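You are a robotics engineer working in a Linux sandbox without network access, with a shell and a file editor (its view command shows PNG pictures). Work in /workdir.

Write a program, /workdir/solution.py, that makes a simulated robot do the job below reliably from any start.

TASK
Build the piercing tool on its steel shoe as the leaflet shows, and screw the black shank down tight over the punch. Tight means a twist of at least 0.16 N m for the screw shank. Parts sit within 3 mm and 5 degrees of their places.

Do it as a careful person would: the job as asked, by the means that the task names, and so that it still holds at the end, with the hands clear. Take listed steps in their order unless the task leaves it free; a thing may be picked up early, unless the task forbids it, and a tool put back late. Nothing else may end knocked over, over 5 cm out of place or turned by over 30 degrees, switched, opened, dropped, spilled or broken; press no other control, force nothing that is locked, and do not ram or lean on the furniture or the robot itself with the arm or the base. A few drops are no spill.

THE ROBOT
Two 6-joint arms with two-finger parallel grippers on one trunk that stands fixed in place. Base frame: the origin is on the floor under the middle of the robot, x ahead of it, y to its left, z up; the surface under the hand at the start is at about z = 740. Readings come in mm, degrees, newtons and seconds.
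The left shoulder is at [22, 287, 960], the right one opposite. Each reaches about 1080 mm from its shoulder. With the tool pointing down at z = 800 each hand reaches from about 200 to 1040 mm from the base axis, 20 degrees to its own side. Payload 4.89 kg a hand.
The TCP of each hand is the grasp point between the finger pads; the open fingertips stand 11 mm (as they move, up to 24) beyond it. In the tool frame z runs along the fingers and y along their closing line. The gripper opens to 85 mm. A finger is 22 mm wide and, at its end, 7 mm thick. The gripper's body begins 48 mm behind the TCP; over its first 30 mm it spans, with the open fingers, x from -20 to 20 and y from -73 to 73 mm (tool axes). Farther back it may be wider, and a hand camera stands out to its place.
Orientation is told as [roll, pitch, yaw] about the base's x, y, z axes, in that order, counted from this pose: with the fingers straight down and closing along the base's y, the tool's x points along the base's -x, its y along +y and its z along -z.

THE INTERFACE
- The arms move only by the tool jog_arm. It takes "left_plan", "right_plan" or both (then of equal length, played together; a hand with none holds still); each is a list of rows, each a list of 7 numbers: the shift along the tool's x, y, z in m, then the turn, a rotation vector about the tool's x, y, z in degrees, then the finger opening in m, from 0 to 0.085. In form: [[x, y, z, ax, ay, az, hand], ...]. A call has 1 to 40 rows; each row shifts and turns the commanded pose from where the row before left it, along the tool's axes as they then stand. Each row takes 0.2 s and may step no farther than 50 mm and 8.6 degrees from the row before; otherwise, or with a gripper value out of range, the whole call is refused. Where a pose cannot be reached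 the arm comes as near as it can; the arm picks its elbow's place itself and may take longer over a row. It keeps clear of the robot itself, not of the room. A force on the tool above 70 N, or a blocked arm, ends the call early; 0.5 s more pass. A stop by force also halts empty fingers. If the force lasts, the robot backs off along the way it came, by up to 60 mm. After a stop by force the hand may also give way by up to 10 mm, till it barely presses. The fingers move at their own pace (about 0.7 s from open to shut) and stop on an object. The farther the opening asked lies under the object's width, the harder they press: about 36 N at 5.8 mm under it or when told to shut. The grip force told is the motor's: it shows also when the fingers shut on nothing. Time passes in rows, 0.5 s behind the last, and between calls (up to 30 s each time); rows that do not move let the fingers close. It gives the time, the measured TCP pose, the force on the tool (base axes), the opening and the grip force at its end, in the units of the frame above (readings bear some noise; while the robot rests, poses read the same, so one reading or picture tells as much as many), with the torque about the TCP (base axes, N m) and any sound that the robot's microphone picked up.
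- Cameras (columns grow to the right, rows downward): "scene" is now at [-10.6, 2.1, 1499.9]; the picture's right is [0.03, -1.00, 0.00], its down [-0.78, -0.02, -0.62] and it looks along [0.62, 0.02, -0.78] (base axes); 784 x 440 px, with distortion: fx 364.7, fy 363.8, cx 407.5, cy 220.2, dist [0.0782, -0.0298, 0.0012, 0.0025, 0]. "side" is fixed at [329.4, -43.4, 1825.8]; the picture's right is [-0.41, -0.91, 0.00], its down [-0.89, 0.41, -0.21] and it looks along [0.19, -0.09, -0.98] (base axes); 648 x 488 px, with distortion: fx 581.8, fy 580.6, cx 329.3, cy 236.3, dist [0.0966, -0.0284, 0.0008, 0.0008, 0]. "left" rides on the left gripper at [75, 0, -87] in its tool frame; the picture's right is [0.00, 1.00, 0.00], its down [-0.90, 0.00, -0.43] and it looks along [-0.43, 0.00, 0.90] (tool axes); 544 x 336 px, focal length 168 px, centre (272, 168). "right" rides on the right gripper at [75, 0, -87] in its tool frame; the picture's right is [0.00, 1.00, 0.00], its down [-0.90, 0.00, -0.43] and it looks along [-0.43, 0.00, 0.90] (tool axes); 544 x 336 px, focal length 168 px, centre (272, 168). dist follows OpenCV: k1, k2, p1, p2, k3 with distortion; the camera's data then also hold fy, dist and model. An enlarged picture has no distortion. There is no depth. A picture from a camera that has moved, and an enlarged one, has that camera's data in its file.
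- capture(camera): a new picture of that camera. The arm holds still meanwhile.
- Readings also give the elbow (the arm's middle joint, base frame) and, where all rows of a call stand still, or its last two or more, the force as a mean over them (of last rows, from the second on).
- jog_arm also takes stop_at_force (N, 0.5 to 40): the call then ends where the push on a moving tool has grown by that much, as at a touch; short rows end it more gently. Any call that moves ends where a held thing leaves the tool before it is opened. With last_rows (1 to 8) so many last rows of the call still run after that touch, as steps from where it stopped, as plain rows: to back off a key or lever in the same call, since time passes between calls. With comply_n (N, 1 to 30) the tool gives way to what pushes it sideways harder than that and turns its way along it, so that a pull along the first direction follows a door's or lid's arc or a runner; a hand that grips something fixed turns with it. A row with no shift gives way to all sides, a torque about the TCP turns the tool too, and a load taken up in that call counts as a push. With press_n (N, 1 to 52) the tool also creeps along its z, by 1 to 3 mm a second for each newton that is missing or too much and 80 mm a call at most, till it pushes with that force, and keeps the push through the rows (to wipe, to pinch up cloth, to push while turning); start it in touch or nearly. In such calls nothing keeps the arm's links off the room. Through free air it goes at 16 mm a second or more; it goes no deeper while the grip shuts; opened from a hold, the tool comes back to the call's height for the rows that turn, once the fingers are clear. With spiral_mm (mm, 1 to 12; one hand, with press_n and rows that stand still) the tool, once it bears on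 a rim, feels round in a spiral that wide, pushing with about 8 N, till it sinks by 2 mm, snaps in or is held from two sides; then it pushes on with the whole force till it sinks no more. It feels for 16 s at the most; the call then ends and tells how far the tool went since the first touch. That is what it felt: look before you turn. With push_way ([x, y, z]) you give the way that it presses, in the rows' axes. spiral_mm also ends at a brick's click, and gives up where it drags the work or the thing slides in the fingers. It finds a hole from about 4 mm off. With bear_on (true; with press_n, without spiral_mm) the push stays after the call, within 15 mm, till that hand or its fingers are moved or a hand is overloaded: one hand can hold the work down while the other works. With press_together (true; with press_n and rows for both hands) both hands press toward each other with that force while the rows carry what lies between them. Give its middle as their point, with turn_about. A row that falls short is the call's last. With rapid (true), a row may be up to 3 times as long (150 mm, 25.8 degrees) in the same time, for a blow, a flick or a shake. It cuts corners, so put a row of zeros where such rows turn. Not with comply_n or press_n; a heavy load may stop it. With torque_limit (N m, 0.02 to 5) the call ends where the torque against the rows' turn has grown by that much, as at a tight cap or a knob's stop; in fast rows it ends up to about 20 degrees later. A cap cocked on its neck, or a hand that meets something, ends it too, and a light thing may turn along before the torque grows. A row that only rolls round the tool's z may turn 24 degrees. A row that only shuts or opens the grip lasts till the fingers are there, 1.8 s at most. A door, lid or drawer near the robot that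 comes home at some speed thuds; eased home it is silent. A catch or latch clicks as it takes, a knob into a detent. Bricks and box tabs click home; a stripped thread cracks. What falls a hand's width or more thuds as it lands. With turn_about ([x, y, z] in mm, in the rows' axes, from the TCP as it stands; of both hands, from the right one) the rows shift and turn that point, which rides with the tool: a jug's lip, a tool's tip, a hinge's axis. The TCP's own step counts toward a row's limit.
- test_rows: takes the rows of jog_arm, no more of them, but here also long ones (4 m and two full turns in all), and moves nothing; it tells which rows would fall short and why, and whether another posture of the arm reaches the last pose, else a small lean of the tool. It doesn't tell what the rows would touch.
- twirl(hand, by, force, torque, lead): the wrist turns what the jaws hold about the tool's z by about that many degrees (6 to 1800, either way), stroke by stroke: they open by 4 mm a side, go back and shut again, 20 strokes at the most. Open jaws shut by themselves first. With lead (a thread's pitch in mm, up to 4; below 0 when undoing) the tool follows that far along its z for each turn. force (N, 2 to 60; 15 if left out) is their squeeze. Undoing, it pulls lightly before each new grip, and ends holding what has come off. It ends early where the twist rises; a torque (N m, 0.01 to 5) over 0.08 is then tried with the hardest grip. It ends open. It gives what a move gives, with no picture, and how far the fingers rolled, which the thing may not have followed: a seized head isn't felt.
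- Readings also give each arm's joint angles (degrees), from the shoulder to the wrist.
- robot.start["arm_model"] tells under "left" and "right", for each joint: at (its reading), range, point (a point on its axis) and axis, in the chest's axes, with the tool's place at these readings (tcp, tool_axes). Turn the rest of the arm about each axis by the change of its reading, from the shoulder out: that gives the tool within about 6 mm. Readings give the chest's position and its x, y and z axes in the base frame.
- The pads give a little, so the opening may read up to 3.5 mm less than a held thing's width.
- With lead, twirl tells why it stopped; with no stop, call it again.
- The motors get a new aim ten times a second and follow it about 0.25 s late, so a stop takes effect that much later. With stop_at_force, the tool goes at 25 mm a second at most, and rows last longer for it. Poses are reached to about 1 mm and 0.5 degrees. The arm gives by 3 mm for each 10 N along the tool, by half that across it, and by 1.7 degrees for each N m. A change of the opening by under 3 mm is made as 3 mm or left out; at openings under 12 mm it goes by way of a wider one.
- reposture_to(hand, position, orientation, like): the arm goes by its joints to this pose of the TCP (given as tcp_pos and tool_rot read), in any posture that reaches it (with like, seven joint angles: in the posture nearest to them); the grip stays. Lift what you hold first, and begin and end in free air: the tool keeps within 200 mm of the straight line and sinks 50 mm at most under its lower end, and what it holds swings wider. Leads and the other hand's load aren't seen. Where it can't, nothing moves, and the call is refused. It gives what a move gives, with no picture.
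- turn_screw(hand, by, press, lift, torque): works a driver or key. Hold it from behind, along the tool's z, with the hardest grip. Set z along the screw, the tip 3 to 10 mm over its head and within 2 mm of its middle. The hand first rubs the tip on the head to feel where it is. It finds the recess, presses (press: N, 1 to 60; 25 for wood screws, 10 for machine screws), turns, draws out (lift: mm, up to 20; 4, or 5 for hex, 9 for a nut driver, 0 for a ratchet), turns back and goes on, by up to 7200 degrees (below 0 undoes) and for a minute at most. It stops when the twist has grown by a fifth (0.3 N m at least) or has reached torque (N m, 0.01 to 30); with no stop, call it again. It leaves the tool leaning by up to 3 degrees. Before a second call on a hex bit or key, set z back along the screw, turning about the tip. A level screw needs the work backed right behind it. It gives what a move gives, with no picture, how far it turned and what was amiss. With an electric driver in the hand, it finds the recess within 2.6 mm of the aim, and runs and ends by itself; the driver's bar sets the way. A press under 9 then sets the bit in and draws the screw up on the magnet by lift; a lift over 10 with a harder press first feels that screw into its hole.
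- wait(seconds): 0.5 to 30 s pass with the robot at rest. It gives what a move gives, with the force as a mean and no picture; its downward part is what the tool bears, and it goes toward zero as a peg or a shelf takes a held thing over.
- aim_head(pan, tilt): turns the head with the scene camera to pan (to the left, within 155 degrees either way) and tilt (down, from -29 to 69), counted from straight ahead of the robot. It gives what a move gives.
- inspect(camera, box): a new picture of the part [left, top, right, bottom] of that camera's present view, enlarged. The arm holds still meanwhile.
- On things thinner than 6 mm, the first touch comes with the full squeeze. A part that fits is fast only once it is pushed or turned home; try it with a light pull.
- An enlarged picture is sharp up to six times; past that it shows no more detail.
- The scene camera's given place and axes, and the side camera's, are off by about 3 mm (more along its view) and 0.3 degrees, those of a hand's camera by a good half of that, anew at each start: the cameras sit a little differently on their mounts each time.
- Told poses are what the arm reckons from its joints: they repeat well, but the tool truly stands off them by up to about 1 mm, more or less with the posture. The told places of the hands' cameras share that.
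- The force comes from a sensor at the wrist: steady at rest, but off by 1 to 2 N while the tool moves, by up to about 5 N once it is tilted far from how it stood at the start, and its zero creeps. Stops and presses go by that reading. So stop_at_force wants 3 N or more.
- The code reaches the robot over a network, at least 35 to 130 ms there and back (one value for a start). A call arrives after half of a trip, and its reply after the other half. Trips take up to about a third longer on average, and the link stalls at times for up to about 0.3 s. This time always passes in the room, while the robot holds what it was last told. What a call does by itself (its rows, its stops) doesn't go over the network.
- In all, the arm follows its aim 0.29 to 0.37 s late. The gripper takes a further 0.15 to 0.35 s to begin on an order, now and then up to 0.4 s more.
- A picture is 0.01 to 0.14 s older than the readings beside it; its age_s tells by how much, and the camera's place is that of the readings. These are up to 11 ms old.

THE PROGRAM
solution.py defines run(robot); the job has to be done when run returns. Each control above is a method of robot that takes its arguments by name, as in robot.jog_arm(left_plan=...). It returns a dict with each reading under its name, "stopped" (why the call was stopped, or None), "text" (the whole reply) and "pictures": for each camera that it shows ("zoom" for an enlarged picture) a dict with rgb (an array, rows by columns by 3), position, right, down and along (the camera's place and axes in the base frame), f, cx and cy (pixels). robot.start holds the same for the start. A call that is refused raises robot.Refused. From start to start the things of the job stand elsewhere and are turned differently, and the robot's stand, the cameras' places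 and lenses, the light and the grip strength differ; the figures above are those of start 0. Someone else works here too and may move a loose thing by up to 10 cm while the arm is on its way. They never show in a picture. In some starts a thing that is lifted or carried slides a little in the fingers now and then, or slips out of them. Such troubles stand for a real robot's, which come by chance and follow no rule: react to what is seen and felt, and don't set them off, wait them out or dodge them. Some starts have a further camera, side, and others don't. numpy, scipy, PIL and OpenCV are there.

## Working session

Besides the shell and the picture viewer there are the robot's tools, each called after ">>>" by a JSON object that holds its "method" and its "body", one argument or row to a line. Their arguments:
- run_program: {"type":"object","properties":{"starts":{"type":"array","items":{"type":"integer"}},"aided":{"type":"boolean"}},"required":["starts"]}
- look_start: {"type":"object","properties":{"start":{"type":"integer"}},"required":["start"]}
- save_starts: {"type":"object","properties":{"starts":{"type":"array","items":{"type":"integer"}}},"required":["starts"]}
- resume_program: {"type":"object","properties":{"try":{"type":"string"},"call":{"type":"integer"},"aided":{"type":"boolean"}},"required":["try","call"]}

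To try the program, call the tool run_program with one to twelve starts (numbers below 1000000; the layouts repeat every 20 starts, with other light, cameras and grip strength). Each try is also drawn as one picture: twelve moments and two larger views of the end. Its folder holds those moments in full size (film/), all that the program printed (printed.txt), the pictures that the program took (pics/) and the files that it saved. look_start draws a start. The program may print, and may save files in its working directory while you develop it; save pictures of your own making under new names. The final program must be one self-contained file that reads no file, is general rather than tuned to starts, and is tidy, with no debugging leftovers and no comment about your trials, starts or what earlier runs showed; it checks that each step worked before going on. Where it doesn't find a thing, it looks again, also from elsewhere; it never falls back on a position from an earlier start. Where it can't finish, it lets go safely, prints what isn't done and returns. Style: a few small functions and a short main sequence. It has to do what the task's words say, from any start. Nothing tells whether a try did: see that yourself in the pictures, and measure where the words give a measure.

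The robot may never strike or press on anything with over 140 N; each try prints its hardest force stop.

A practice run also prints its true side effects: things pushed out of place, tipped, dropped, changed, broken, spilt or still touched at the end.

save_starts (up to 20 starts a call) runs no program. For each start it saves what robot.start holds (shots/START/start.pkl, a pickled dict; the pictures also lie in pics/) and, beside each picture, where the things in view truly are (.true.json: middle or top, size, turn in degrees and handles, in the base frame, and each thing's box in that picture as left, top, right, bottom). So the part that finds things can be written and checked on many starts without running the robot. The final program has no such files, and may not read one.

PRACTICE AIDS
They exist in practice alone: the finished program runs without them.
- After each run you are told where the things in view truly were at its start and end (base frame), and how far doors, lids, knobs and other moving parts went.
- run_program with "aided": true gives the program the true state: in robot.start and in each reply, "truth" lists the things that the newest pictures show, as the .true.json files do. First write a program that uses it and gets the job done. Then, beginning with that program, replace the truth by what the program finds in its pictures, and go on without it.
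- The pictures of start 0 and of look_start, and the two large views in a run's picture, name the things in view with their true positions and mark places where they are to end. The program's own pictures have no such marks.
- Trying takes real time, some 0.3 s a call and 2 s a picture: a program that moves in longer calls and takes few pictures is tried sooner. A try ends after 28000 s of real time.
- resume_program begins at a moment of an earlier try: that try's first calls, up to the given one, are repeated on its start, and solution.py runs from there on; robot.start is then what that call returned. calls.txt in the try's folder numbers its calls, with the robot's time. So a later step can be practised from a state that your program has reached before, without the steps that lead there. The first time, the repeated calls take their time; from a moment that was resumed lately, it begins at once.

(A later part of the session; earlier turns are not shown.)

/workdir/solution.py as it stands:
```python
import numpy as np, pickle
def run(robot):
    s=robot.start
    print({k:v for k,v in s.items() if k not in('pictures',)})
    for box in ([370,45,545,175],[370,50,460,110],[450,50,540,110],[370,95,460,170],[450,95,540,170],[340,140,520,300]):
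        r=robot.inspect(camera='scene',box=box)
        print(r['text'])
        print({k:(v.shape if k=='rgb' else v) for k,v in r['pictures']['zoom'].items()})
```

View /workdir/pics/m0.png

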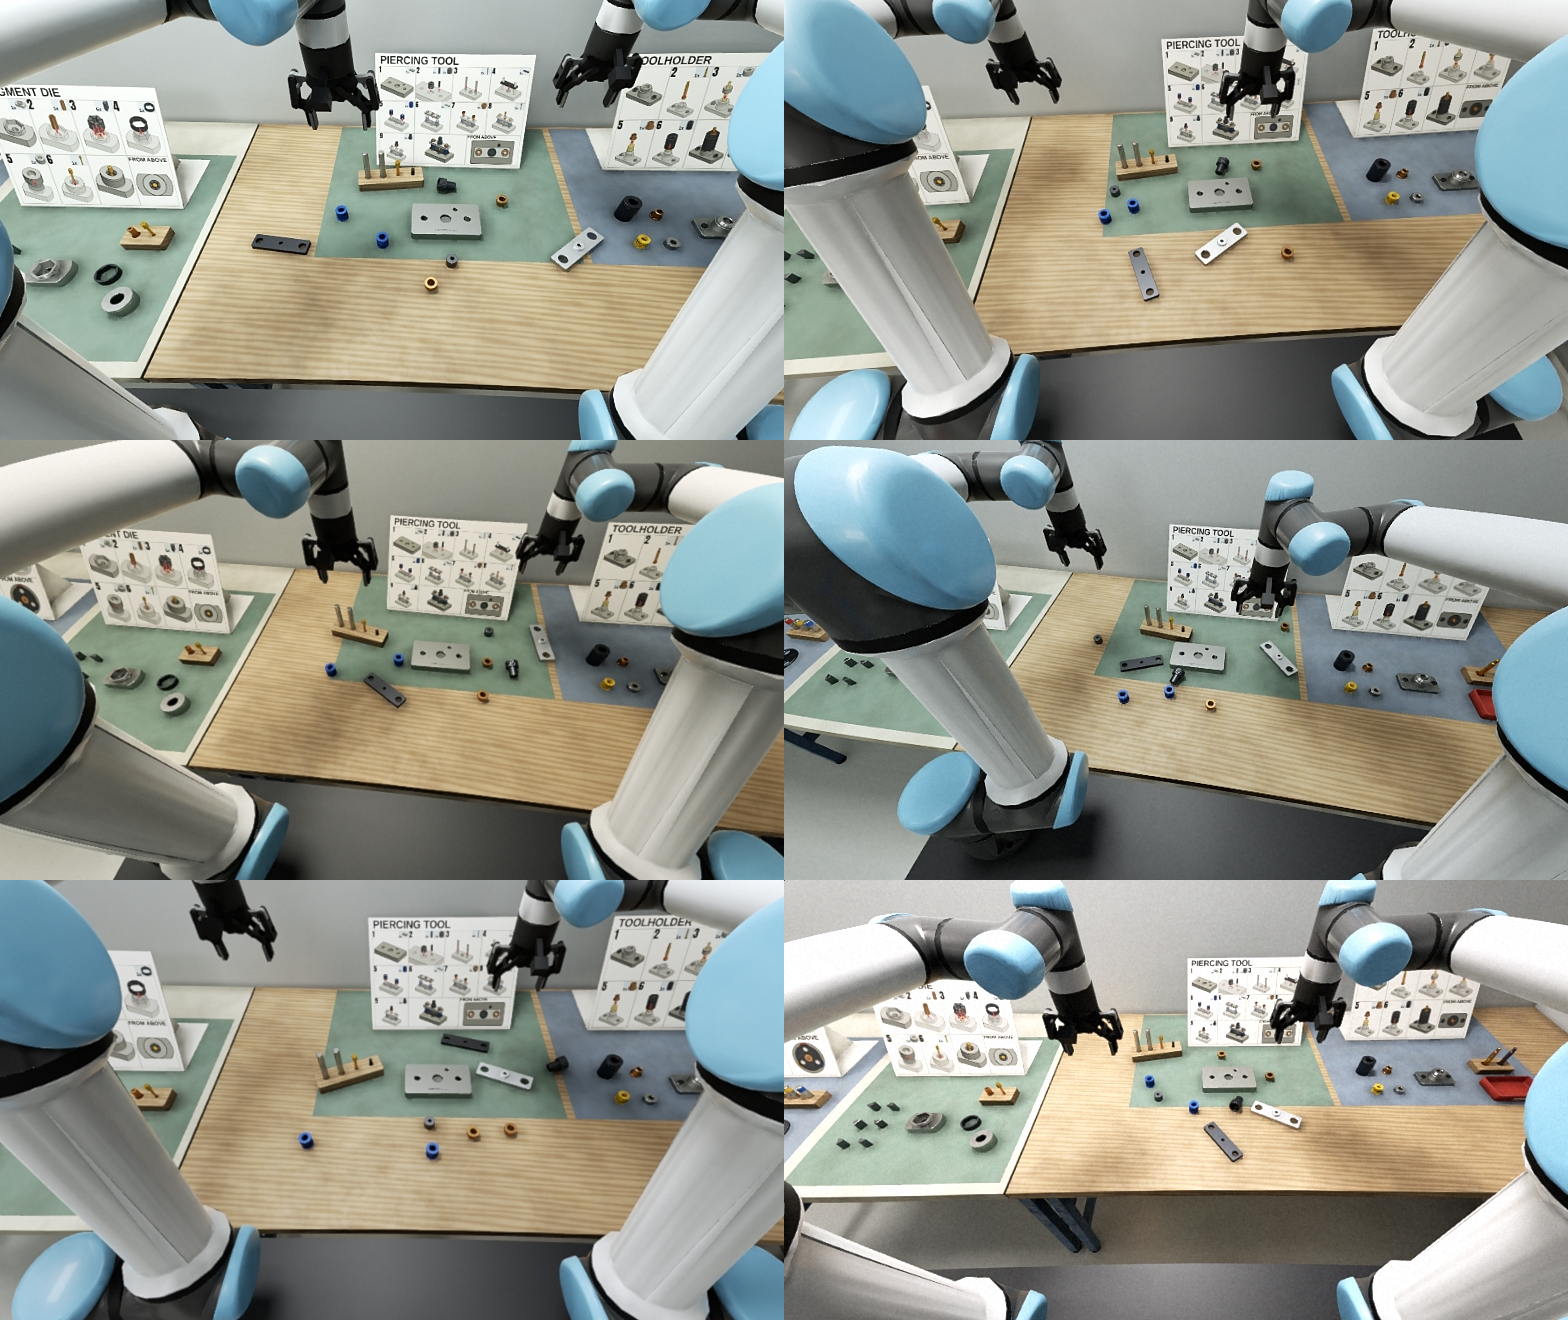

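View /workdir/pics/m6.png

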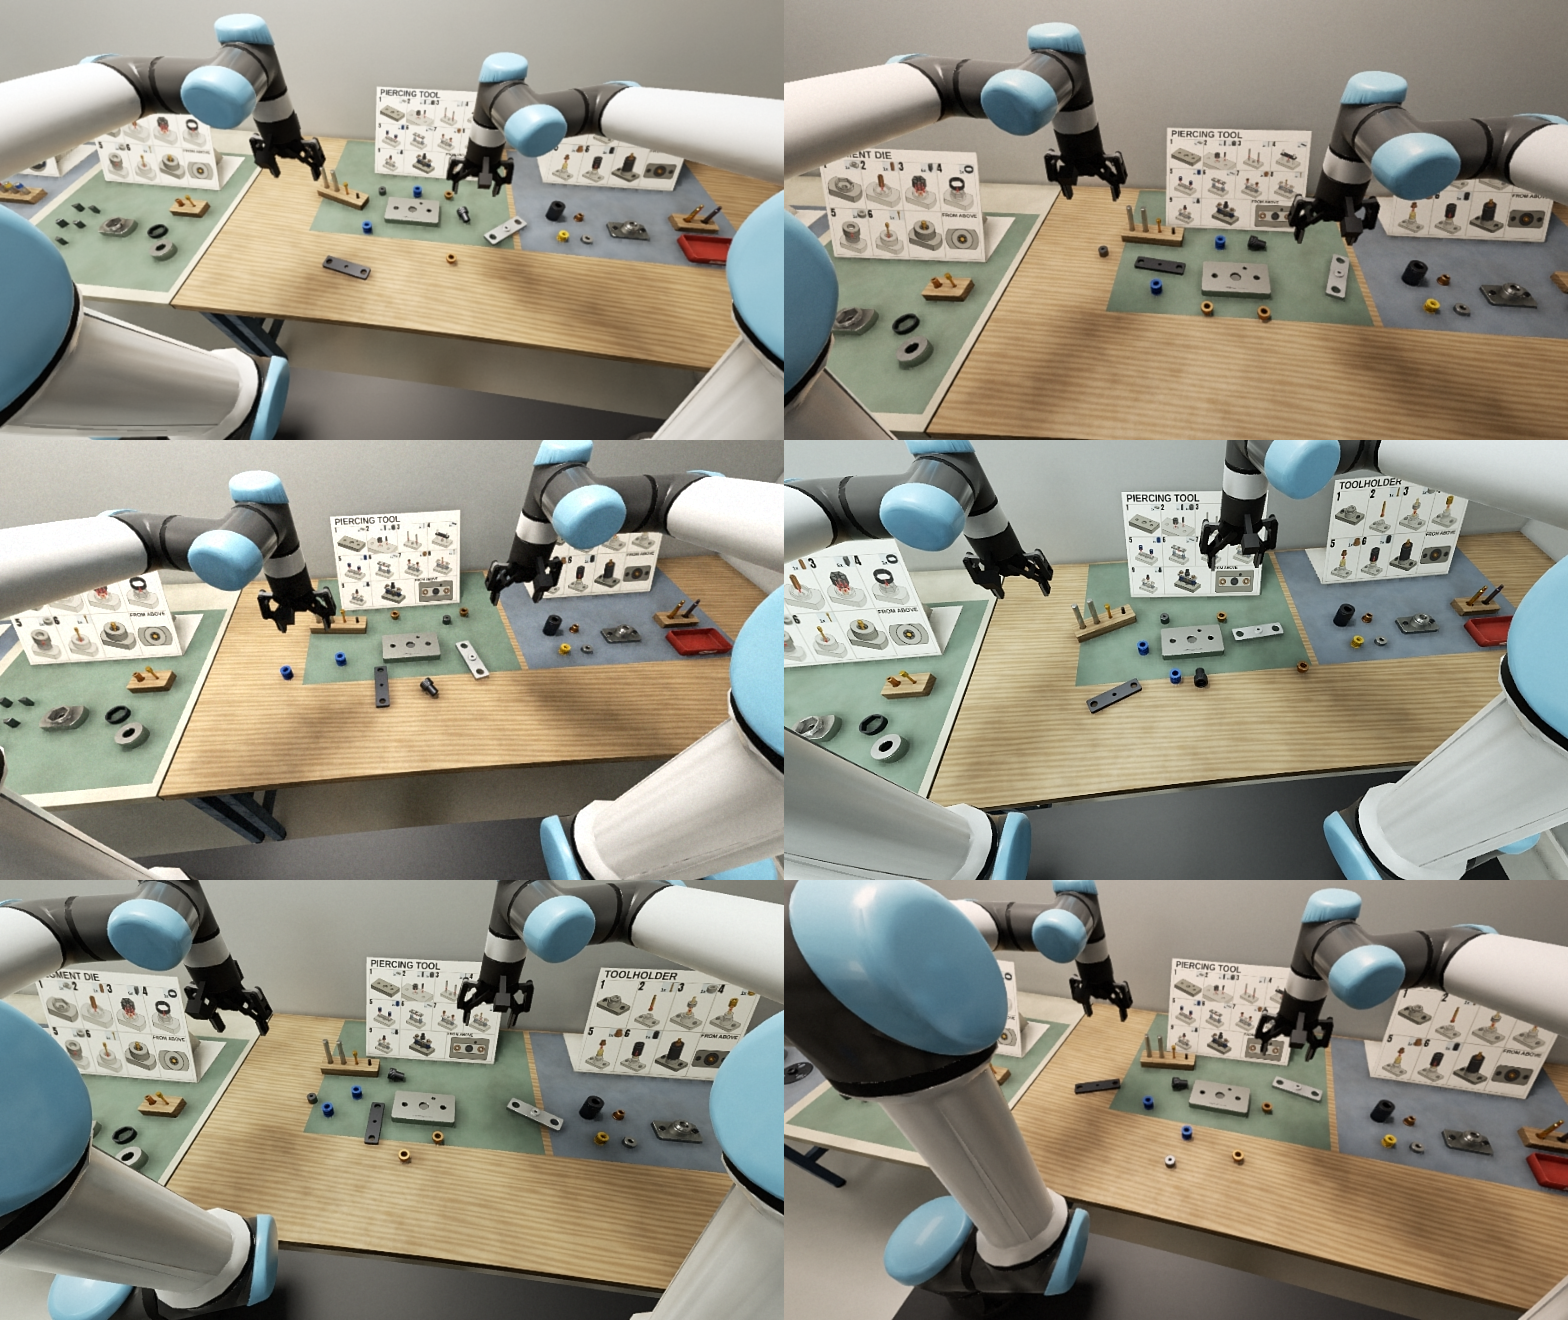

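View /workdir/pics/m12.png

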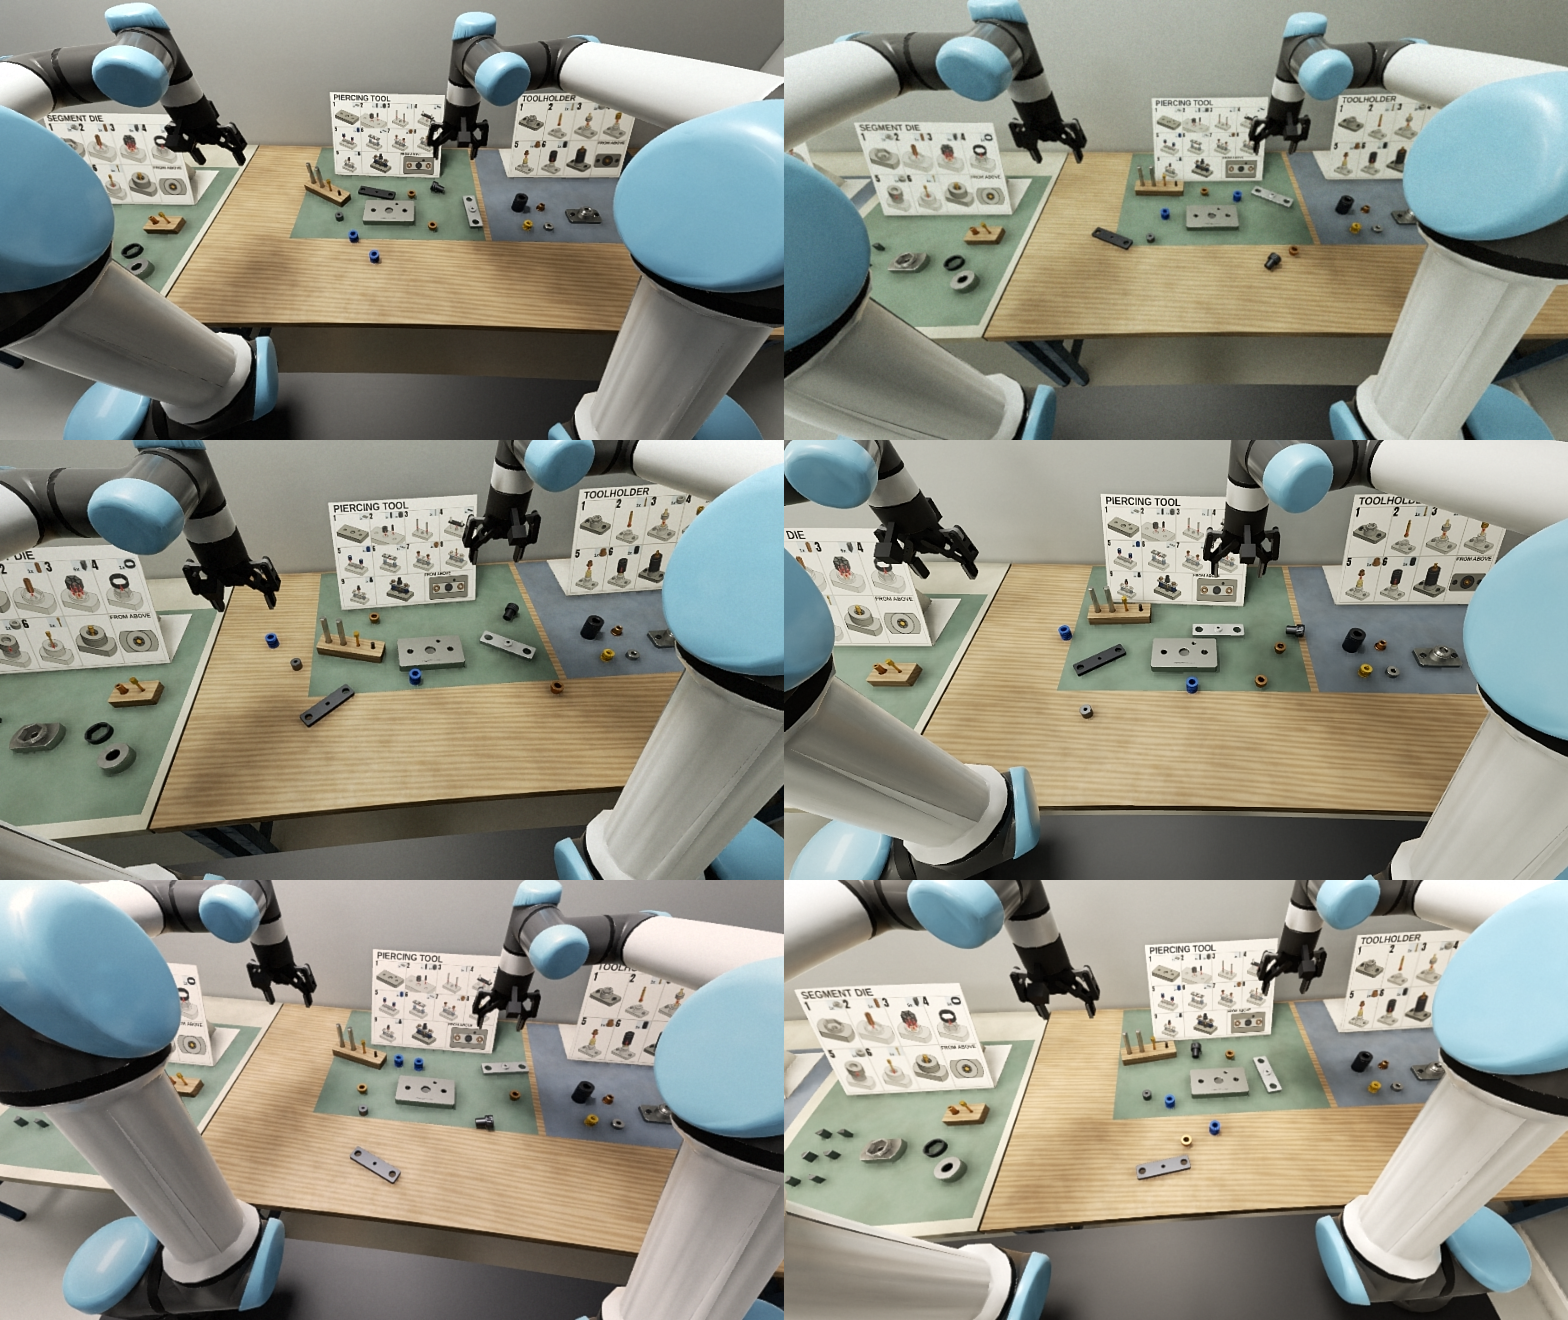

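```bash
cd /workdir; mkdir -p dev; cat > dev/base0.py <<'E'
import numpy as np, cv2, time, pickle
from scipy.spatial.transform import Rotation as Rot
DOWN = np.diag([-1.,1.,-1.])
def rot_of(rpy): return Rot.from_euler('xyz', rpy, degrees=True).as_matrix() @ DOWN
def yawed(yaw, pitch=0): return (Rot.from_euler('z',yaw,degrees=True)*Rot.from_euler('y',pitch,degrees=True)).as_matrix() @ DOWN
class Arm:
    def __init__(s, robot, side):
        s.robot, s.side = robot, side
        s.r = robot.start; s.open = 85.
    def pose(s):
        return np.array(s.r[s.side+'_tcp_pos']), rot_of(s.r[s.side+'_tool_rot'])
    def rows(s, pts, step=45, ang=8):
        p, R = s.pose(); rows=[]
        for q, Q in pts:
            q=np.array(q,float); Q = R if Q is None else Q
            rv = Rot.from_matrix(R.T@Q).as_rotvec(degrees=True)
            n = max(1,int(np.ceil(max(np.linalg.norm(q-p)/step, np.linalg.norm(rv)/ang))))
            d=(q-p)/n; dR=Rot.from_rotvec(rv/n,degrees=True).as_matrix()
            for i in range(n):
                rows.append([*(R.T@d/1000), *(rv/n), s.open/1000]); R=R@dR
            p=q
        return [[float(v) for v in r] for r in rows]
    def jog(s, rows, **k):
        t=time.time()
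        s.r = s.robot.jog_arm(**{s.side+'_plan':rows}, **k)
        r=s.r
        print(f"{s.side} t={r['clock']} n={len(rows)} p={r[s.side+'_tcp_pos']} r={r[s.side+'_tool_rot']} F={r[s.side+'_wrist_force']} T={r[s.side+'_torque']} w={r[s.side+'_grip_width']} g={r[s.side+'_gripper_force']} stop={r['stopped']} pics={list(r.get('pictures',{}))} real={time.time()-t:.1f}")
        return r
    def go(s, q, Q=None, step=45, **k):
        rows=s.rows([(q,Q)],step)
        while len(rows)>40:
            s.jog(rows[:40]); rows=rows[40:]
        return s.jog(rows, **k)
    def grip(s,w):
        s.open=w
        return s.jog([[0,0,0,0,0,0,w/1000]])
def project(pic,P):
    d=np.asarray(P,float)-pic['position']; z=d@pic['along']
    return np.stack([pic['cx']+pic['f']*(d@pic['right'])/z, pic['cy']+pic['f']*(d@pic['down'])/z],-1)
def zoom(robot, arm, P, half=45):
    p,R=arm.pose()
    pic=dict(position=p+R@[75,0,-87],right=R@[0,1,0],down=R@[-.903,0,-.429],along=R@[-.429,0,.903],f=167.8,cx=272,cy=168)
    u,v=project(pic,P)
    r=robot.inspect(camera=arm.side,box=[int(u-half),int(v-half*.62),int(u+half),int(v+half*.62)])
    print(r['text'])
    return r['pictures']['zoom']
E
cat dev/base0.py > solution.py; cat >> solution.py <<'E'
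def run(robot):
    L=Arm(robot,'left'); R=Arm(robot,'right')
    r=L.go([500,350,1050],yawed(0))
    print(r['text']); print(r.keys())
    R.go([585,-75,950],yawed(0))
    r=R.go([585,-75,850],yawed(0))
    print(r['text'])
    t=time.time(); robot.capture(camera='right'); print('cap',time.time()-t)
    t=time.time(); zoom(robot,R,[585,-75,766],110); print('zoom',time.time()-t)
    zoom(robot,R,[585,-75,766],45)
    zoom(robot,R,[585,-25,766],45)
    zoom(robot,R,[620,-100,766],45)
    for P in ([465,-86,752],[400,-35,752],[518,84,756],[711,-82,757],[513,-390,751]):
        R.go(np.array(R.pose()[0])*[1,1,0]+[0,0,900],yawed(0))
        R.go([P[0]+(30 if P[0]<600 else -20),P[1],900],yawed(0))
        R.go([P[0]+(30 if P[0]<600 else -20),P[1],815],yawed(0))
        zoom(robot,R,P,45 if P[1]>-300 else 110)
E
```

```text
(no output)
```

>>> {"method": "run_program", "body": {
  "starts": [0],
  "aided": true
}}

```text
start 0: the program ran to its end; ended at 24 s after 28 calls; force stops 0; side effects: none; picture: runs/003_start0/film.png
truly, at the start (base frame, mm): die button middle [465.0, -86.0, 752.0], turned -80.0 degrees; stop pin middle [741.0, 13.0, 775.0], turned -83.0 degrees; stripper plate middle [507.0, 335.0, 746.0], turned -97.0 degrees; guide pillar middle [726.0, 138.0, 802.0], turned -83.0 degrees; die spring middle [602.0, 197.0, 756.0], turned -112.0 degrees; guide bush middle [400.0, -35.0, 751.0], turned 1.0 degrees; guide pillar middle [731.0, 96.0, 802.0], turned -83.0 degrees; die spring middle [518.0, 84.0, 756.0], turned 59.0 degrees; guide bush middle [658.0, -228.0, 751.0], turned 11.0 degrees; punch plate middle [513.0, -390.0, 751.0], turned -51.0 degrees; piercing punch middle [736.0, 54.0, 783.0], turned -83.0 degrees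; screw shank middle [711.0, -82.0, 757.0], turned -90.0 degrees; barrel nut middle [625.0, -535.0, 768.0], turned -90.0 degrees; stripper spring middle [535.0, -545.0, 752.0], turned -90.0 degrees; pillar block middle [733.0, 75.0, 755.0], turned -83.0 degrees; leaflet middle [895.0, -90.0, 873.0], turned -91.0 degrees
truly, at the end (base frame, mm): die button middle [465.0, -86.0, 752.0], turned -80.0 degrees; stop pin middle [741.0, 13.0, 775.0], turned -83.0 degrees; stripper plate middle [507.0, 335.0, 746.0], turned -97.0 degrees; guide pillar middle [726.0, 138.0, 802.0], turned -83.0 degrees; die spring middle [602.0, 197.0, 756.0], turned -112.0 degrees; guide bush middle [400.0, -35.0, 751.0], turned 1.0 degrees; guide pillar middle [731.0, 96.0, 802.0], turned -83.0 degrees; die spring middle [518.0, 84.0, 756.0], turned 59.0 degrees; guide bush middle [658.0, -228.0, 751.0], turned 11.0 degrees; punch plate middle [513.0, -390.0, 751.0], turned -51.0 degrees; piercing punch middle [736.0, 54.0, 783.0], turned -83.0 degrees; screw shank middle [711.0, -82.0, 757.0], turned -90.0 degrees; stripper spring middle [535.0, -545.0, 752.0], turned -90.0 degrees; barrel nut middle [625.0, -535.0, 768.0], turned -90.0 degrees; punch collar middle [535.0, -615.0, 747.0], turned -90.0 degrees; stripper nose middle [625.0, -615.0, 750.0], turned -90.0 degrees
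 its own
zoom 0.25739407539367676
6.00 times; it has an f, cx and cy of its own
6.00 times; it has an f, cx and cy of its own
6.00 times; it has an f, cx and cy of its own
right t=6.3 n=2 p=[585.0, -75.0, 899.3] r=[0.1, 0.0, 0.0] F=[0.0, 0.3, -0.6] T=[-0.02, 0.01, -0.01] w=85.3 g=0.0 stop=None pics=[] real=0.3
right t=7.6 n=3 p=[495.2, -86.3, 899.7] r=[0.1, -0.1, 0.0] F=[0.8, 0.0, 0.1] T=[0.03, 0.15, 0.02] w=85.3 g=0.1 stop=None pics=[] real=0.3
right t=8.7 n=2 p=[494.3, -86.1, 815.7] r=[-0.1, 0.0, 0.0] F=[0.8, -0.6, 0.6] T=[0.09, 0.1, 0.03] w=85.3 g=0.1 stop=None pics=[] real=0.3
6.00 times; it has an f, cx and cy of its own
right t=9.8 n=2 p=[495.5, -86.2, 900.1] r=[0.0, -0.2, 0.0] F=[0.3, -0.4, -1.2] T=[0.06, 0.04, 0.01] w=85.3 g=0.1 stop=None pics=[] real=0.3
right t=10.8 n=2 p=[429.5, -34.9, 899.6] r=[-0.2, -0.2, 0.0] F=[0.5, -0.5, -0.4] T=[0.09, 0.08, 0.0] w=85.3 g=0.0 stop=None pics=[] real=0.3
right t=11.9 n=2 p=[429.8, -34.3, 814.8] r=[0.0, 0.4, 0.0] F=[0.0, 0.0, 1.0] T=[0.01, -0.01, 0.03] w=85.3 g=0.1 stop=None pics=[] real=0.5
6.04 times; it has an f, cx and cy of its own
right t=13.0 n=2 p=[429.6, -34.6, 900.2] r=[0.2, 0.2, 0.0] F=[0.3, -0.5, -0.5] T=[0.08, 0.04, -0.02] w=85.3 g=0.0 stop=None pics=[] real=0.3
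right t=14.5 n=4 p=[547.8, 84.0, 900.0] r=[0.0, -0.1, 0.0] F=[-0.3, -0.5, -0.2] T=[0.08, -0.06, 0.01] w=85.3 g=0.0 stop=None pics=[] real=0.4
right t=15.6 n=2 p=[548.0, 84.4, 815.2] r=[0.1, -0.2, 0.0] F=[-0.3, -0.1, 0.9] T=[0.02, -0.02, 0.0] w=85.3 g=0.0 stop=None pics=[] real=0.3
6.00 times; it has an f, cx and cy of its own
right t=16.7 n=2 p=[548.4, 83.8, 900.0] r=[-0.2, 0.1, 0.0] F=[0.4, 0.0, -0.7] T=[-0.02, 0.07, 0.0] w=85.3 g=0.1 stop=None pics=[] real=0.3
right t=18.6 n=5 p=[690.9, -82.1, 900.3] r=[0.0, -0.1, 0.0] F=[-0.3, 0.1, -0.2] T=[0.0, -0.02, 0.01] w=85.3 g=0.0 stop=None pics=[] real=0.8
right t=19.6 n=2 p=[690.7, -81.8, 814.8] r=[-0.1, 0.1, 0.0] F=[0.4, 0.2, 0.8] T=[0.0, 0.06, 0.02] w=85.3 g=0.0 stop=None pics=[] real=0.4
6.00 times; it has an f, cx and cy of its own
right t=20.8 n=2 p=[690.8, -82.2, 899.7] r=[-0.1, 0.0, 0.0] F=[0.4, 0.0, -0.6] T=[-0.01, 0.06, -0.01] w=85.3 g=0.1 stop=None pics=[] real=0.4
right t=23.2 n=8 p=[542.8, -390.5, 898.6] r=[0.2, -0.2, 0.0] F=[0.7, -0.1, 0.0] T=[0.02, 0.11, 0.0] w=85.3 g=0.0 stop=None pics=[] real=0.6
right t=24.2 n=2 p=[542.5, -389.3, 815.3] r=[0.1, 0.2, 0.0] F=[0.0, -0.3, 0.8] T=[0.05, 0.0, 0.03] w=85.3 g=0.2 stop=None pics=[] real=0.5
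2.47 times; it has an f, cx and cy of its own
```

```bash
cd /workdir; head -c 3500 runs/003_start0/printed.txt; ls runs/003_start0/pics; cat > mont.py <<'E'
import sys, cv2, numpy as np
out, cols = sys.argv[1], int(sys.argv[2])
ims=[cv2.imread(f) for f in sys.argv[3:]]
h=max(i.shape[0] for i in ims); w=max(i.shape[1] for i in ims)
ims=[cv2.copyMakeBorder(i,0,h-i.shape[0],0,w-i.shape[1],0) for i in ims]
for i,f in zip(ims,sys.argv[3:]): cv2.putText(i,f.split('/')[-1][:-4],(3,14),0,.5,(0,0,255),1)
while len(ims)%cols: ims.append(np.zeros_like(ims[0]))
cv2.imwrite(out,np.vstack([np.hstack(ims[i:i+cols]) for i in range(0,len(ims),cols)]))
E
python3 mont.py pics/a.png 3 $(ls runs/003_start0/pics/*.png | grep -v 000_)
```

```text
left t=1.7 n=5 p=[499.8, 350.0, 1049.5] r=[-0.3, 0.0, 0.1] F=[0.0, -0.6, -0.3] T=[0.09, 0.0, -0.01] w=85.3 g=0.0 stop=None pics=[] real=0.5
clock: 1.7
left_tcp_pos: [499.8, 350.0, 1049.5]
left_tool_rot: [-0.3, 0.0, 0.1]
left_wrist_force: [0.0, -0.6, -0.3]
left_torque: [0.09, 0.0, -0.01]
left_grip_width: 85.3
left_gripper_force: 0.0
left_joint angles: [-8.6, -7.7, 0.0, 110.9, 103.1, 89.7, -8.5]
left_elbow: [5.0, 405.1, 1381.2]
right_tcp_pos: [683.9, -342.5, 1043.7]
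right_tool_rot: [0.1, 0.0, 0.0]
right_wrist_force: [0.2, 0.1, -0.1]
right_torque: [-0.02, 0.01, -0.01]
right_grip_width: 85.3
right_gripper_force: 0.1
right_joint angles: [-5.3, 17.8, 0.0, 83.8, 101.6, 89.9, -5.3]
right_elbow: [190.0, -424.9, 1364.9]
left joints allow a turn about the tool's z of: [160.0, -180.0]
chest position: [-0.1, 0.2, 960.0]
chest axes: [[1.0, 0.0001, 0.0], [-0.0001, 1.0, 0.0], [0.0, 0.0, 1.0]]
head pan, tilt: [1.6, 51.7]
dict_keys(['stopped', 'text', 'clock', 'left_tcp_pos', 'left_tool_rot', 'left_wrist_force', 'left_torque', 'left_grip_width', 'left_gripper_force', 'left_joint angles', 'left_elbow', 'right_tcp_pos', 'right_tool_rot', 'right_wrist_force', 'right_torque', 'right_grip_width', 'right_gripper_force', 'right_joint angles', 'right_elbow', "left joints allow a turn about the tool's z of", 'chest position', 'chest axes', 'head pan, tilt', 'truth', 'pictures'])
right t=3.8 n=7 p=[584.7, -74.8, 950.1] r=[-0.1, 0.0, 0.0] F=[0.5, -0.4, 0.2] T=[0.06, 0.09, 0.01] w=85.3 g=0.1 stop=None pics=[] real=0.6
right t=5.0 n=3 p=[585.2, -74.5, 850.0] r=[0.1, 0.1, 0.0] F=[0.0, -0.5, 1.3] T=[0.06, -0.02, 0.0] w=85.3 g=0.0 stop=None pics=[] real=0.3
clock: 5.0
left_tcp_pos: [499.9, 349.8, 1049.7]
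left_tool_rot: [0.0, 0.1, 0.1]
left_wrist_force: [0.4, -0.3, 0.1]
left_torque: [0.05, 0.06, -0.02]
left_grip_width: 85.3
left_gripper_force: 0.1
left_joint angles: [-8.4, -7.6, 0.0, 110.8, 103.1, 90.0, -8.4]
left_elbow: [5.0, 405.1, 1381.2]
right_tcp_pos: [585.2, -74.5, 850.0]
right_tool_rot: [0.1, 0.1, 0.0]
right_wrist_force: [0.0, -0.5, 1.3]
right_torque: [0.06, -0.02, 0.0]
right_grip_width: 85.3
right_gripper_force: 0.0
right_joint angles: [21.0, 28.8, 0.0, 99.0, 127.8, 89.9, 21.0]
right_elbow: [249.1, -340.2, 1332.0]
right joints allow a turn about the tool's z of: [150.0, -190.0]
chest position: [-0.2, 0.2, 960.0]
chest axes: [[1.0, 0.0, 0.0001], [0.0, 1.0, 0.0], [-0.0001, 0.0, 1.0]]
head pan, tilt: [1.6, 51.7]
cap 0.4745321273803711
2.45 times; it has an f, cx and cy of its own
zoom 0.25739407539367676
6.00 times; it has an f, cx and cy of its own
6.00 times; it has an f, cx and cy of its own
6.00 times; it has an f, cx and cy of its own
right t=6.3 n=2 p=[585.0, -75.0, 899.3] r=[0.1, 0.0, 0.0] F=[0.0, 0.3, -0.6] T=[-0.02, 0.01, -0.01] w=85.3 g=0.0 stop=None pics=[] real=0.3
right t=7.6 n=3 p=[495.2, -86.3, 899.7] r=[0.1, -0.1, 0.0] F=[0.8, 0.0, 0.1] T=[0.03, 0.15, 0.02] w=85.3 g=0.1 stop=None pics=[] real=0.3
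right t=8.7 n=2 p=[494.3, -86.1, 815.7] r=[-0.1, 0.0, 0.0] F=[0.8, -0.6, 0.6] T=[0.09, 0.1, 0.03] w=85.3 g=0.1 stop=None pics=[] real=0.3
6.00 times; it has an f, cx and cy of its own
right t=9.8 n=2 p=[495.5, -86.2, 900.1] r=[0.0, -0.2, 0.0] F=[0.3, -0.4, -1.2] T=[0.06, 0.04, 0.01] w=85.3 g=0.1 stop=None pics=[] real=0.3
right t=10.8 n=2 p=[429.5, -34.9, 899.6] r=[-0.2, -0.2, 0.0] F=[0.5, -0.5, -0.4] T=[0.09, 0.08, 0.0] w=85.3 g=0.0 stop=None pics=[] real=0.3
right t=11.9 n=2 p=[429.8, -34.3, 814.8] r=[0.0, 0.4, 0.0] F=[0.0, 0.0, 1.0] T=[0.01, -0.01, 0.03] 000_left.json
000_left.png
000_right.json
000_right.png
000_scene.json
000_scene.png
000_side.json
000_side.png
005_right.json
005_right.png
006_zoom.json
006_zoom.png
007_zoom.json
007_zoom.png
008_zoom.json
008_zoom.png
009_zoom.json
009_zoom.png
013_zoom.json
013_zoom.png
018_zoom.json
018_zoom.png
022_zoom.json
022_zoom.png
027_zoom.json
027_zoom.png
032_zoom.json
032_zoom.png
```

View /workdir/pics/a.png

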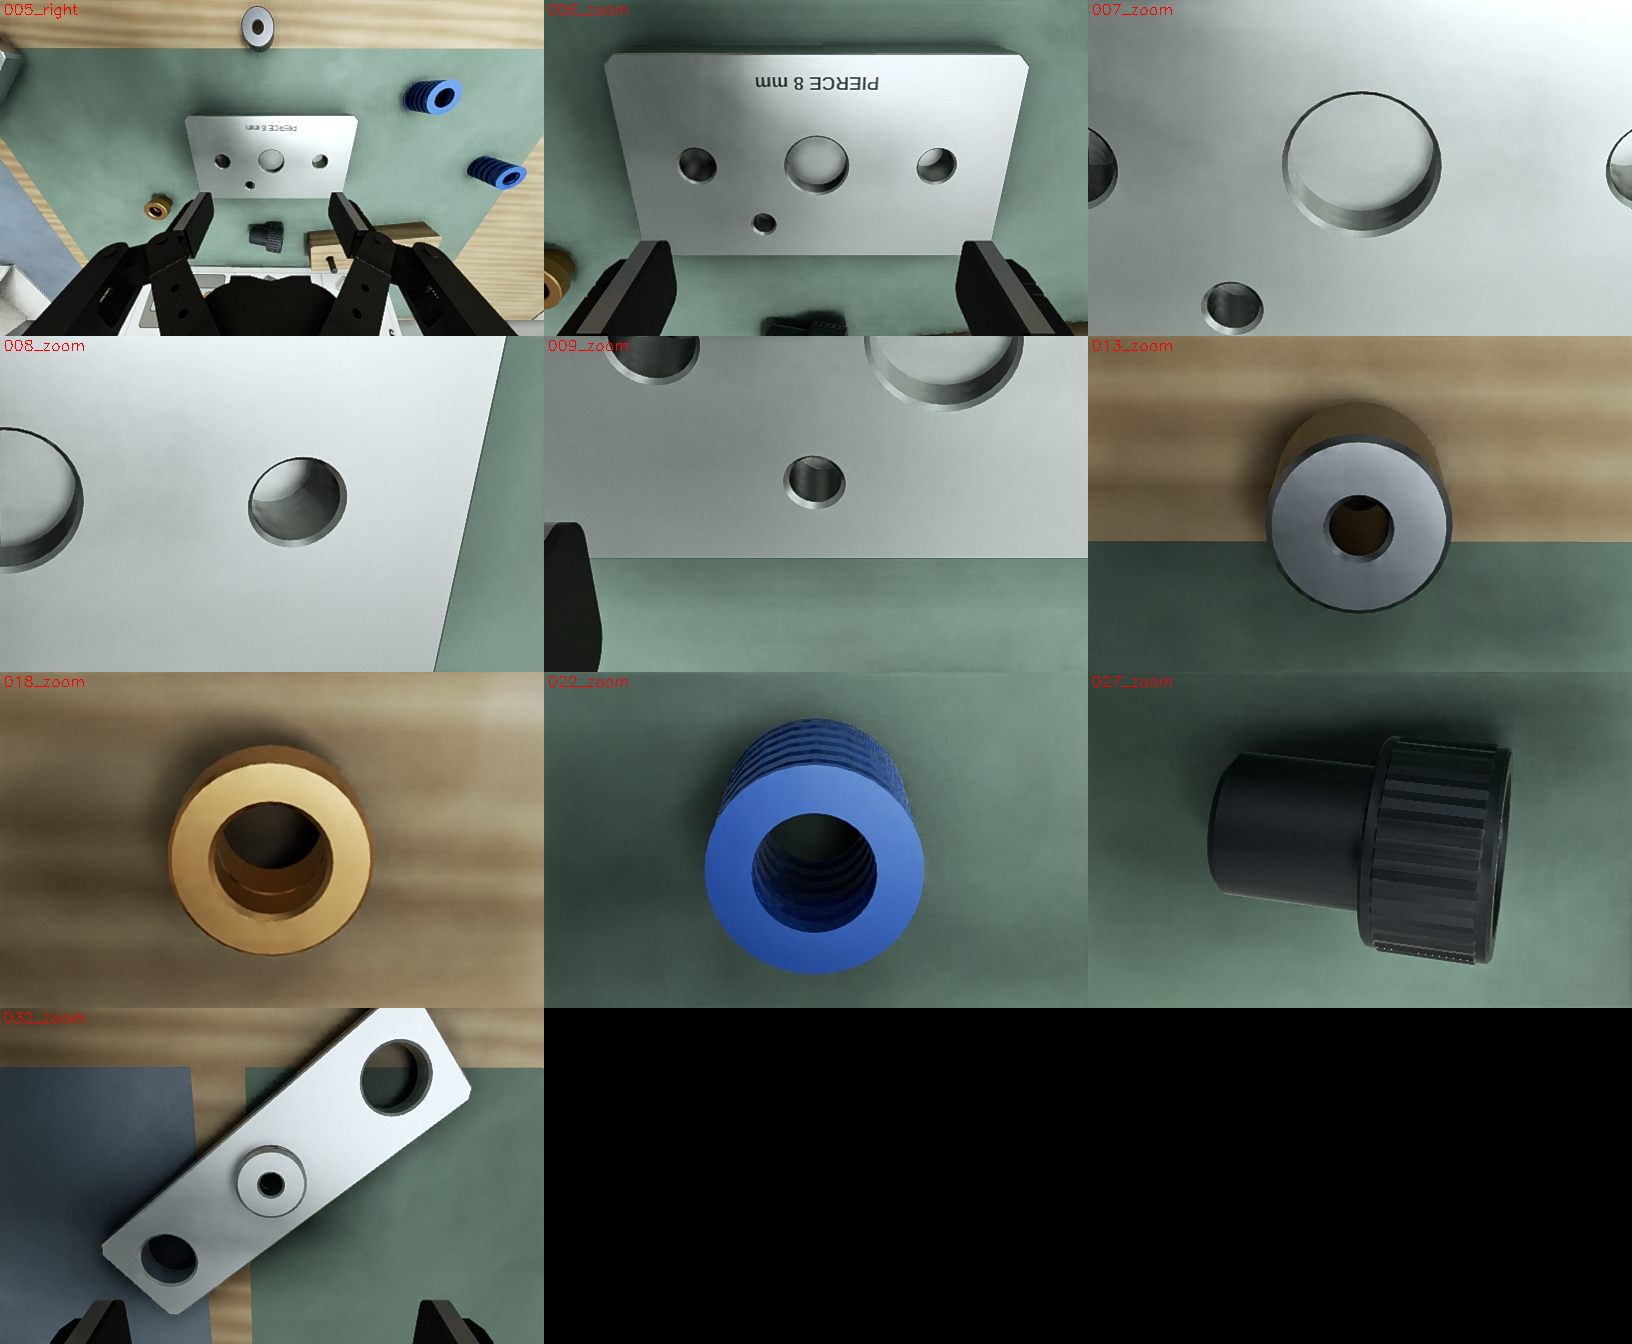

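```bash
cd /workdir; cat > dev/util.py <<'E'
import numpy as np, cv2, json
def load(f):
    f=f[:-4] if f.endswith('.png') else f
    d=json.load(open(f+'.json'))
    p={k:(np.array(v,float) if isinstance(v,list) else v) for k,v in d.items()}
    p['rgb']=cv2.imread(f+'.png')[:,:,::-1].copy()
    return p
def project(pic,P):
    d=np.asarray(P,float)-pic['position']; z=d@pic['along']
    x,y=(d@pic['right'])/z,(d@pic['down'])/z
    if 'dist' in pic:
        k1,k2,p1,p2,k3=pic['dist']; r=x*x+y*y; g=1+r*(k1+r*(k2+r*k3))
        x,y=x*g+2*p1*x*y+p2*(r+2*x*x), y*g+p1*(r+2*y*y)+2*p2*x*y
    return np.stack([pic['cx']+pic['f']*x, pic['cy']+pic.get('fy',pic['f'])*y],-1)
def rect(pic,c,hx,hy,res,grid=5):
    # picture right = -y, down = -x
    ys=c[1]-np.arange(-hy,hy+1e-9,res); xs=c[0]-np.arange(-hx,hx+1e-9,res)
    X,Y=np.meshgrid(xs,ys,indexing='ij')
    uv=(project(pic,np.stack([X,Y,np.full_like(X,c[2])],-1))-.5).astype(np.float32)
    im=cv2.remap(pic['rgb'][:,:,::-1].copy(),uv[...,0],uv[...,1],cv2.INTER_CUBIC)
    if grid:
        for a in np.arange(-(hx//grid)*grid,hx+1,grid):
            for b in np.arange(-(hy//grid)*grid,hy+1,grid):
                cv2.circle(im,(int(round((b+hy)/res)),int(round((a+hx)/res))),2 if (a==0 or b==0) else 1,(0,0,255),-1)
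    return im
E
python3 -c "
import sys; sys.path.insert(0,'dev')
from util import *
d='runs/003_start0/pics/'
a=rect(load(d+'006_zoom'),[585,-75,766],55,90,.125)
b=np.hstack([rect(load(d+n),c,22,22,.125) for n,c in (('013_zoom',[465,-86,764]),('018_zoom',[400,-35,763]),('022_zoom',[518,84,772]),('007_zoom',[585,-75,766]))])
w=max(a.shape[1],b.shape[1])
cv2.imwrite('pics/a.png',np.vstack([cv2.copyMakeBorder(i,0,0,0,w-i.shape[1],0) for i in (a,b)]))
"; cat runs/003_start0/pics/007_zoom.json; grep -o '"name": "die shoe"[^}]*' shots/1/pics/000_scene.true.json
```

```text
{"position": [510.4, -74.6, 936.5], "right": [-0.0008, 1.0, 0.0016], "down": [0.9032, -0.0, 0.4291], "along": [0.4291, 0.0018, -0.9032], "f": 1006.7, "cx": 278.0, "cy": 204.0, "age_s": 0.095}"name": "die shoe", "centre": [585.0, -125.0, 753.0], "size": [176.0, 100.0, 25.0], "yaw": -90.0, "tilt": 0, "foot_top_z": [740.0, 765.0], "box": [403, 177, 470, 213]
```

View /workdir/pics/a.png

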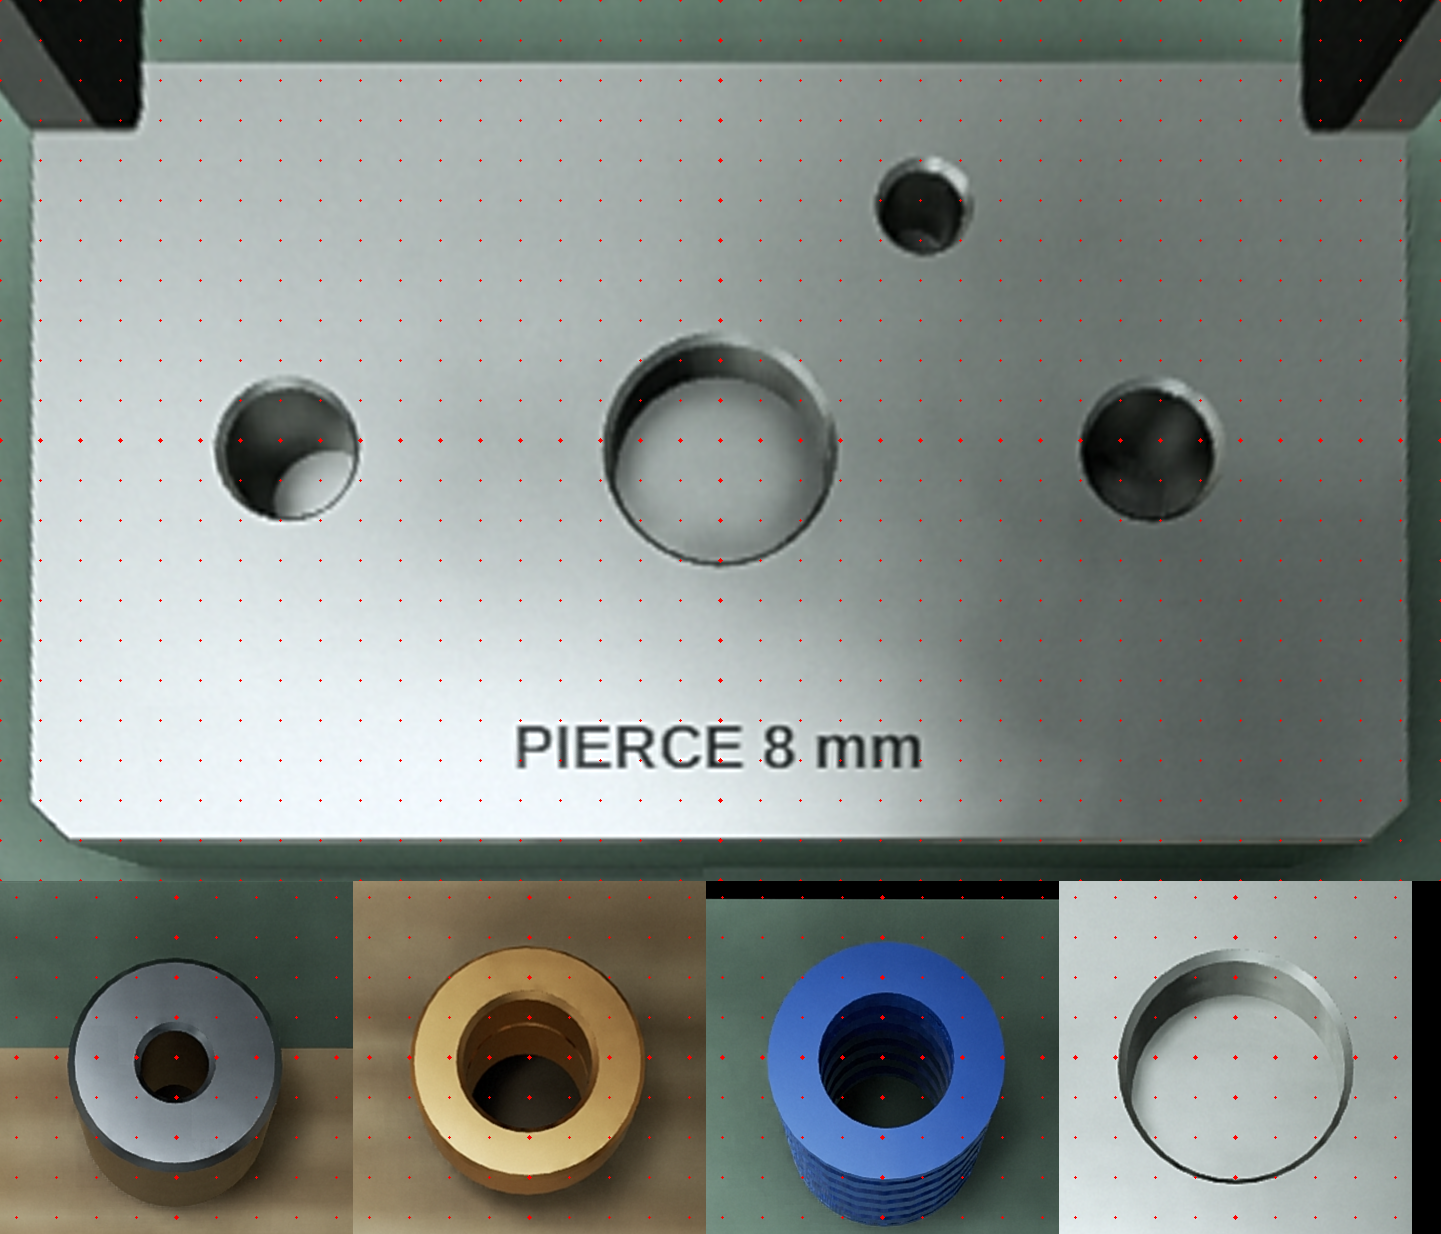

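```bash
cd /workdir; cat dev/base0.py > solution.py; cat >> solution.py <<'E'
def run(robot):
    L=Arm(robot,'left'); R=Arm(robot,'right')
    data=[]
    def still(A,n=3): A.jog([[0,0,0,0,0,0,A.open/1000]]*n)
    def shot(A,P,half,tag):
        still(A,2)
        pic=zoom(robot,A,P,half); data.append((tag,A.side,A.pose(),pic))
    L.go([400,600,1050],yawed(0))
    R.go([585,-75,950],yawed(0)); still(R); still(R)
    # drift test
    for i in range(4):
        R.jog([[0,0.045,0,0,0,0,.085]]*2); R.jog([[0,-0.045,0,0,0,0,.085]]*2)
    still(R); still(R)
    for yaw in (-90,0,90):
        for z in (830,900):
            R.go([585,-75,z],yawed(yaw)); shot(R,[585,-75,765],110 if z<850 else 75,'shoe')
    R.go([585,-75,950],yawed(0))
    # side views
    R.go([513,-390,900],yawed(39)); R.go([513,-390,830],yawed(39)); shot(R,[513,-390,755],110,'pplate')
    R.go([513,-390,900],yawed(39))
    R.go([470,-420,830],yawed(39,-35)); shot(R,[513,-390,755],110,'pplate_side');shot(R,[513,-390,755],45,'pplate_side')
    R.go([470,-420,900],yawed(0))
    R.go([380,-35,900],yawed(0,-35)); R.go([380,-35,800],yawed(0,-35)); shot(R,[400,-35,752],45,'bush_side'); shot(R,[465,-86,752],45,'button_side')
    R.go([380,-35,950],yawed(0))
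    R.go([400,-600,1050],yawed(0))
    L.go([507,335,900],yawed(-7)); L.go([507,335,820],yawed(-7)); shot(L,[507,335,752],110,'strip')
    L.go([507,335,950],yawed(-7)); L.go([660,75,950],yawed(7,-20)); L.go([660,75,860],yawed(7,-20)); shot(L,[733,75,800],110,'block'); shot(L,[738,35,795],45,'block'); shot(L,[728,117,850],60,'block')
    L.go([660,75,950],yawed(0))
    L.go([735,75,950],yawed(7)); shot(L,[733,75,800],90,'block')
    L.go([585,-75,950],yawed(0))
    for yaw in (-90,0,90):
        for z in (830,900):
            L.go([585,-75,z],yawed(yaw)); shot(L,[585,-75,765],110 if z<850 else 75,'shoe')
    L.go([585,-75,950],yawed(0))
    L.go([400,600,1050],yawed(0))
    robot.capture(camera='scene')
    pickle.dump(data,open('calib0.pkl','wb'))
E
```

```text
(no output)
```

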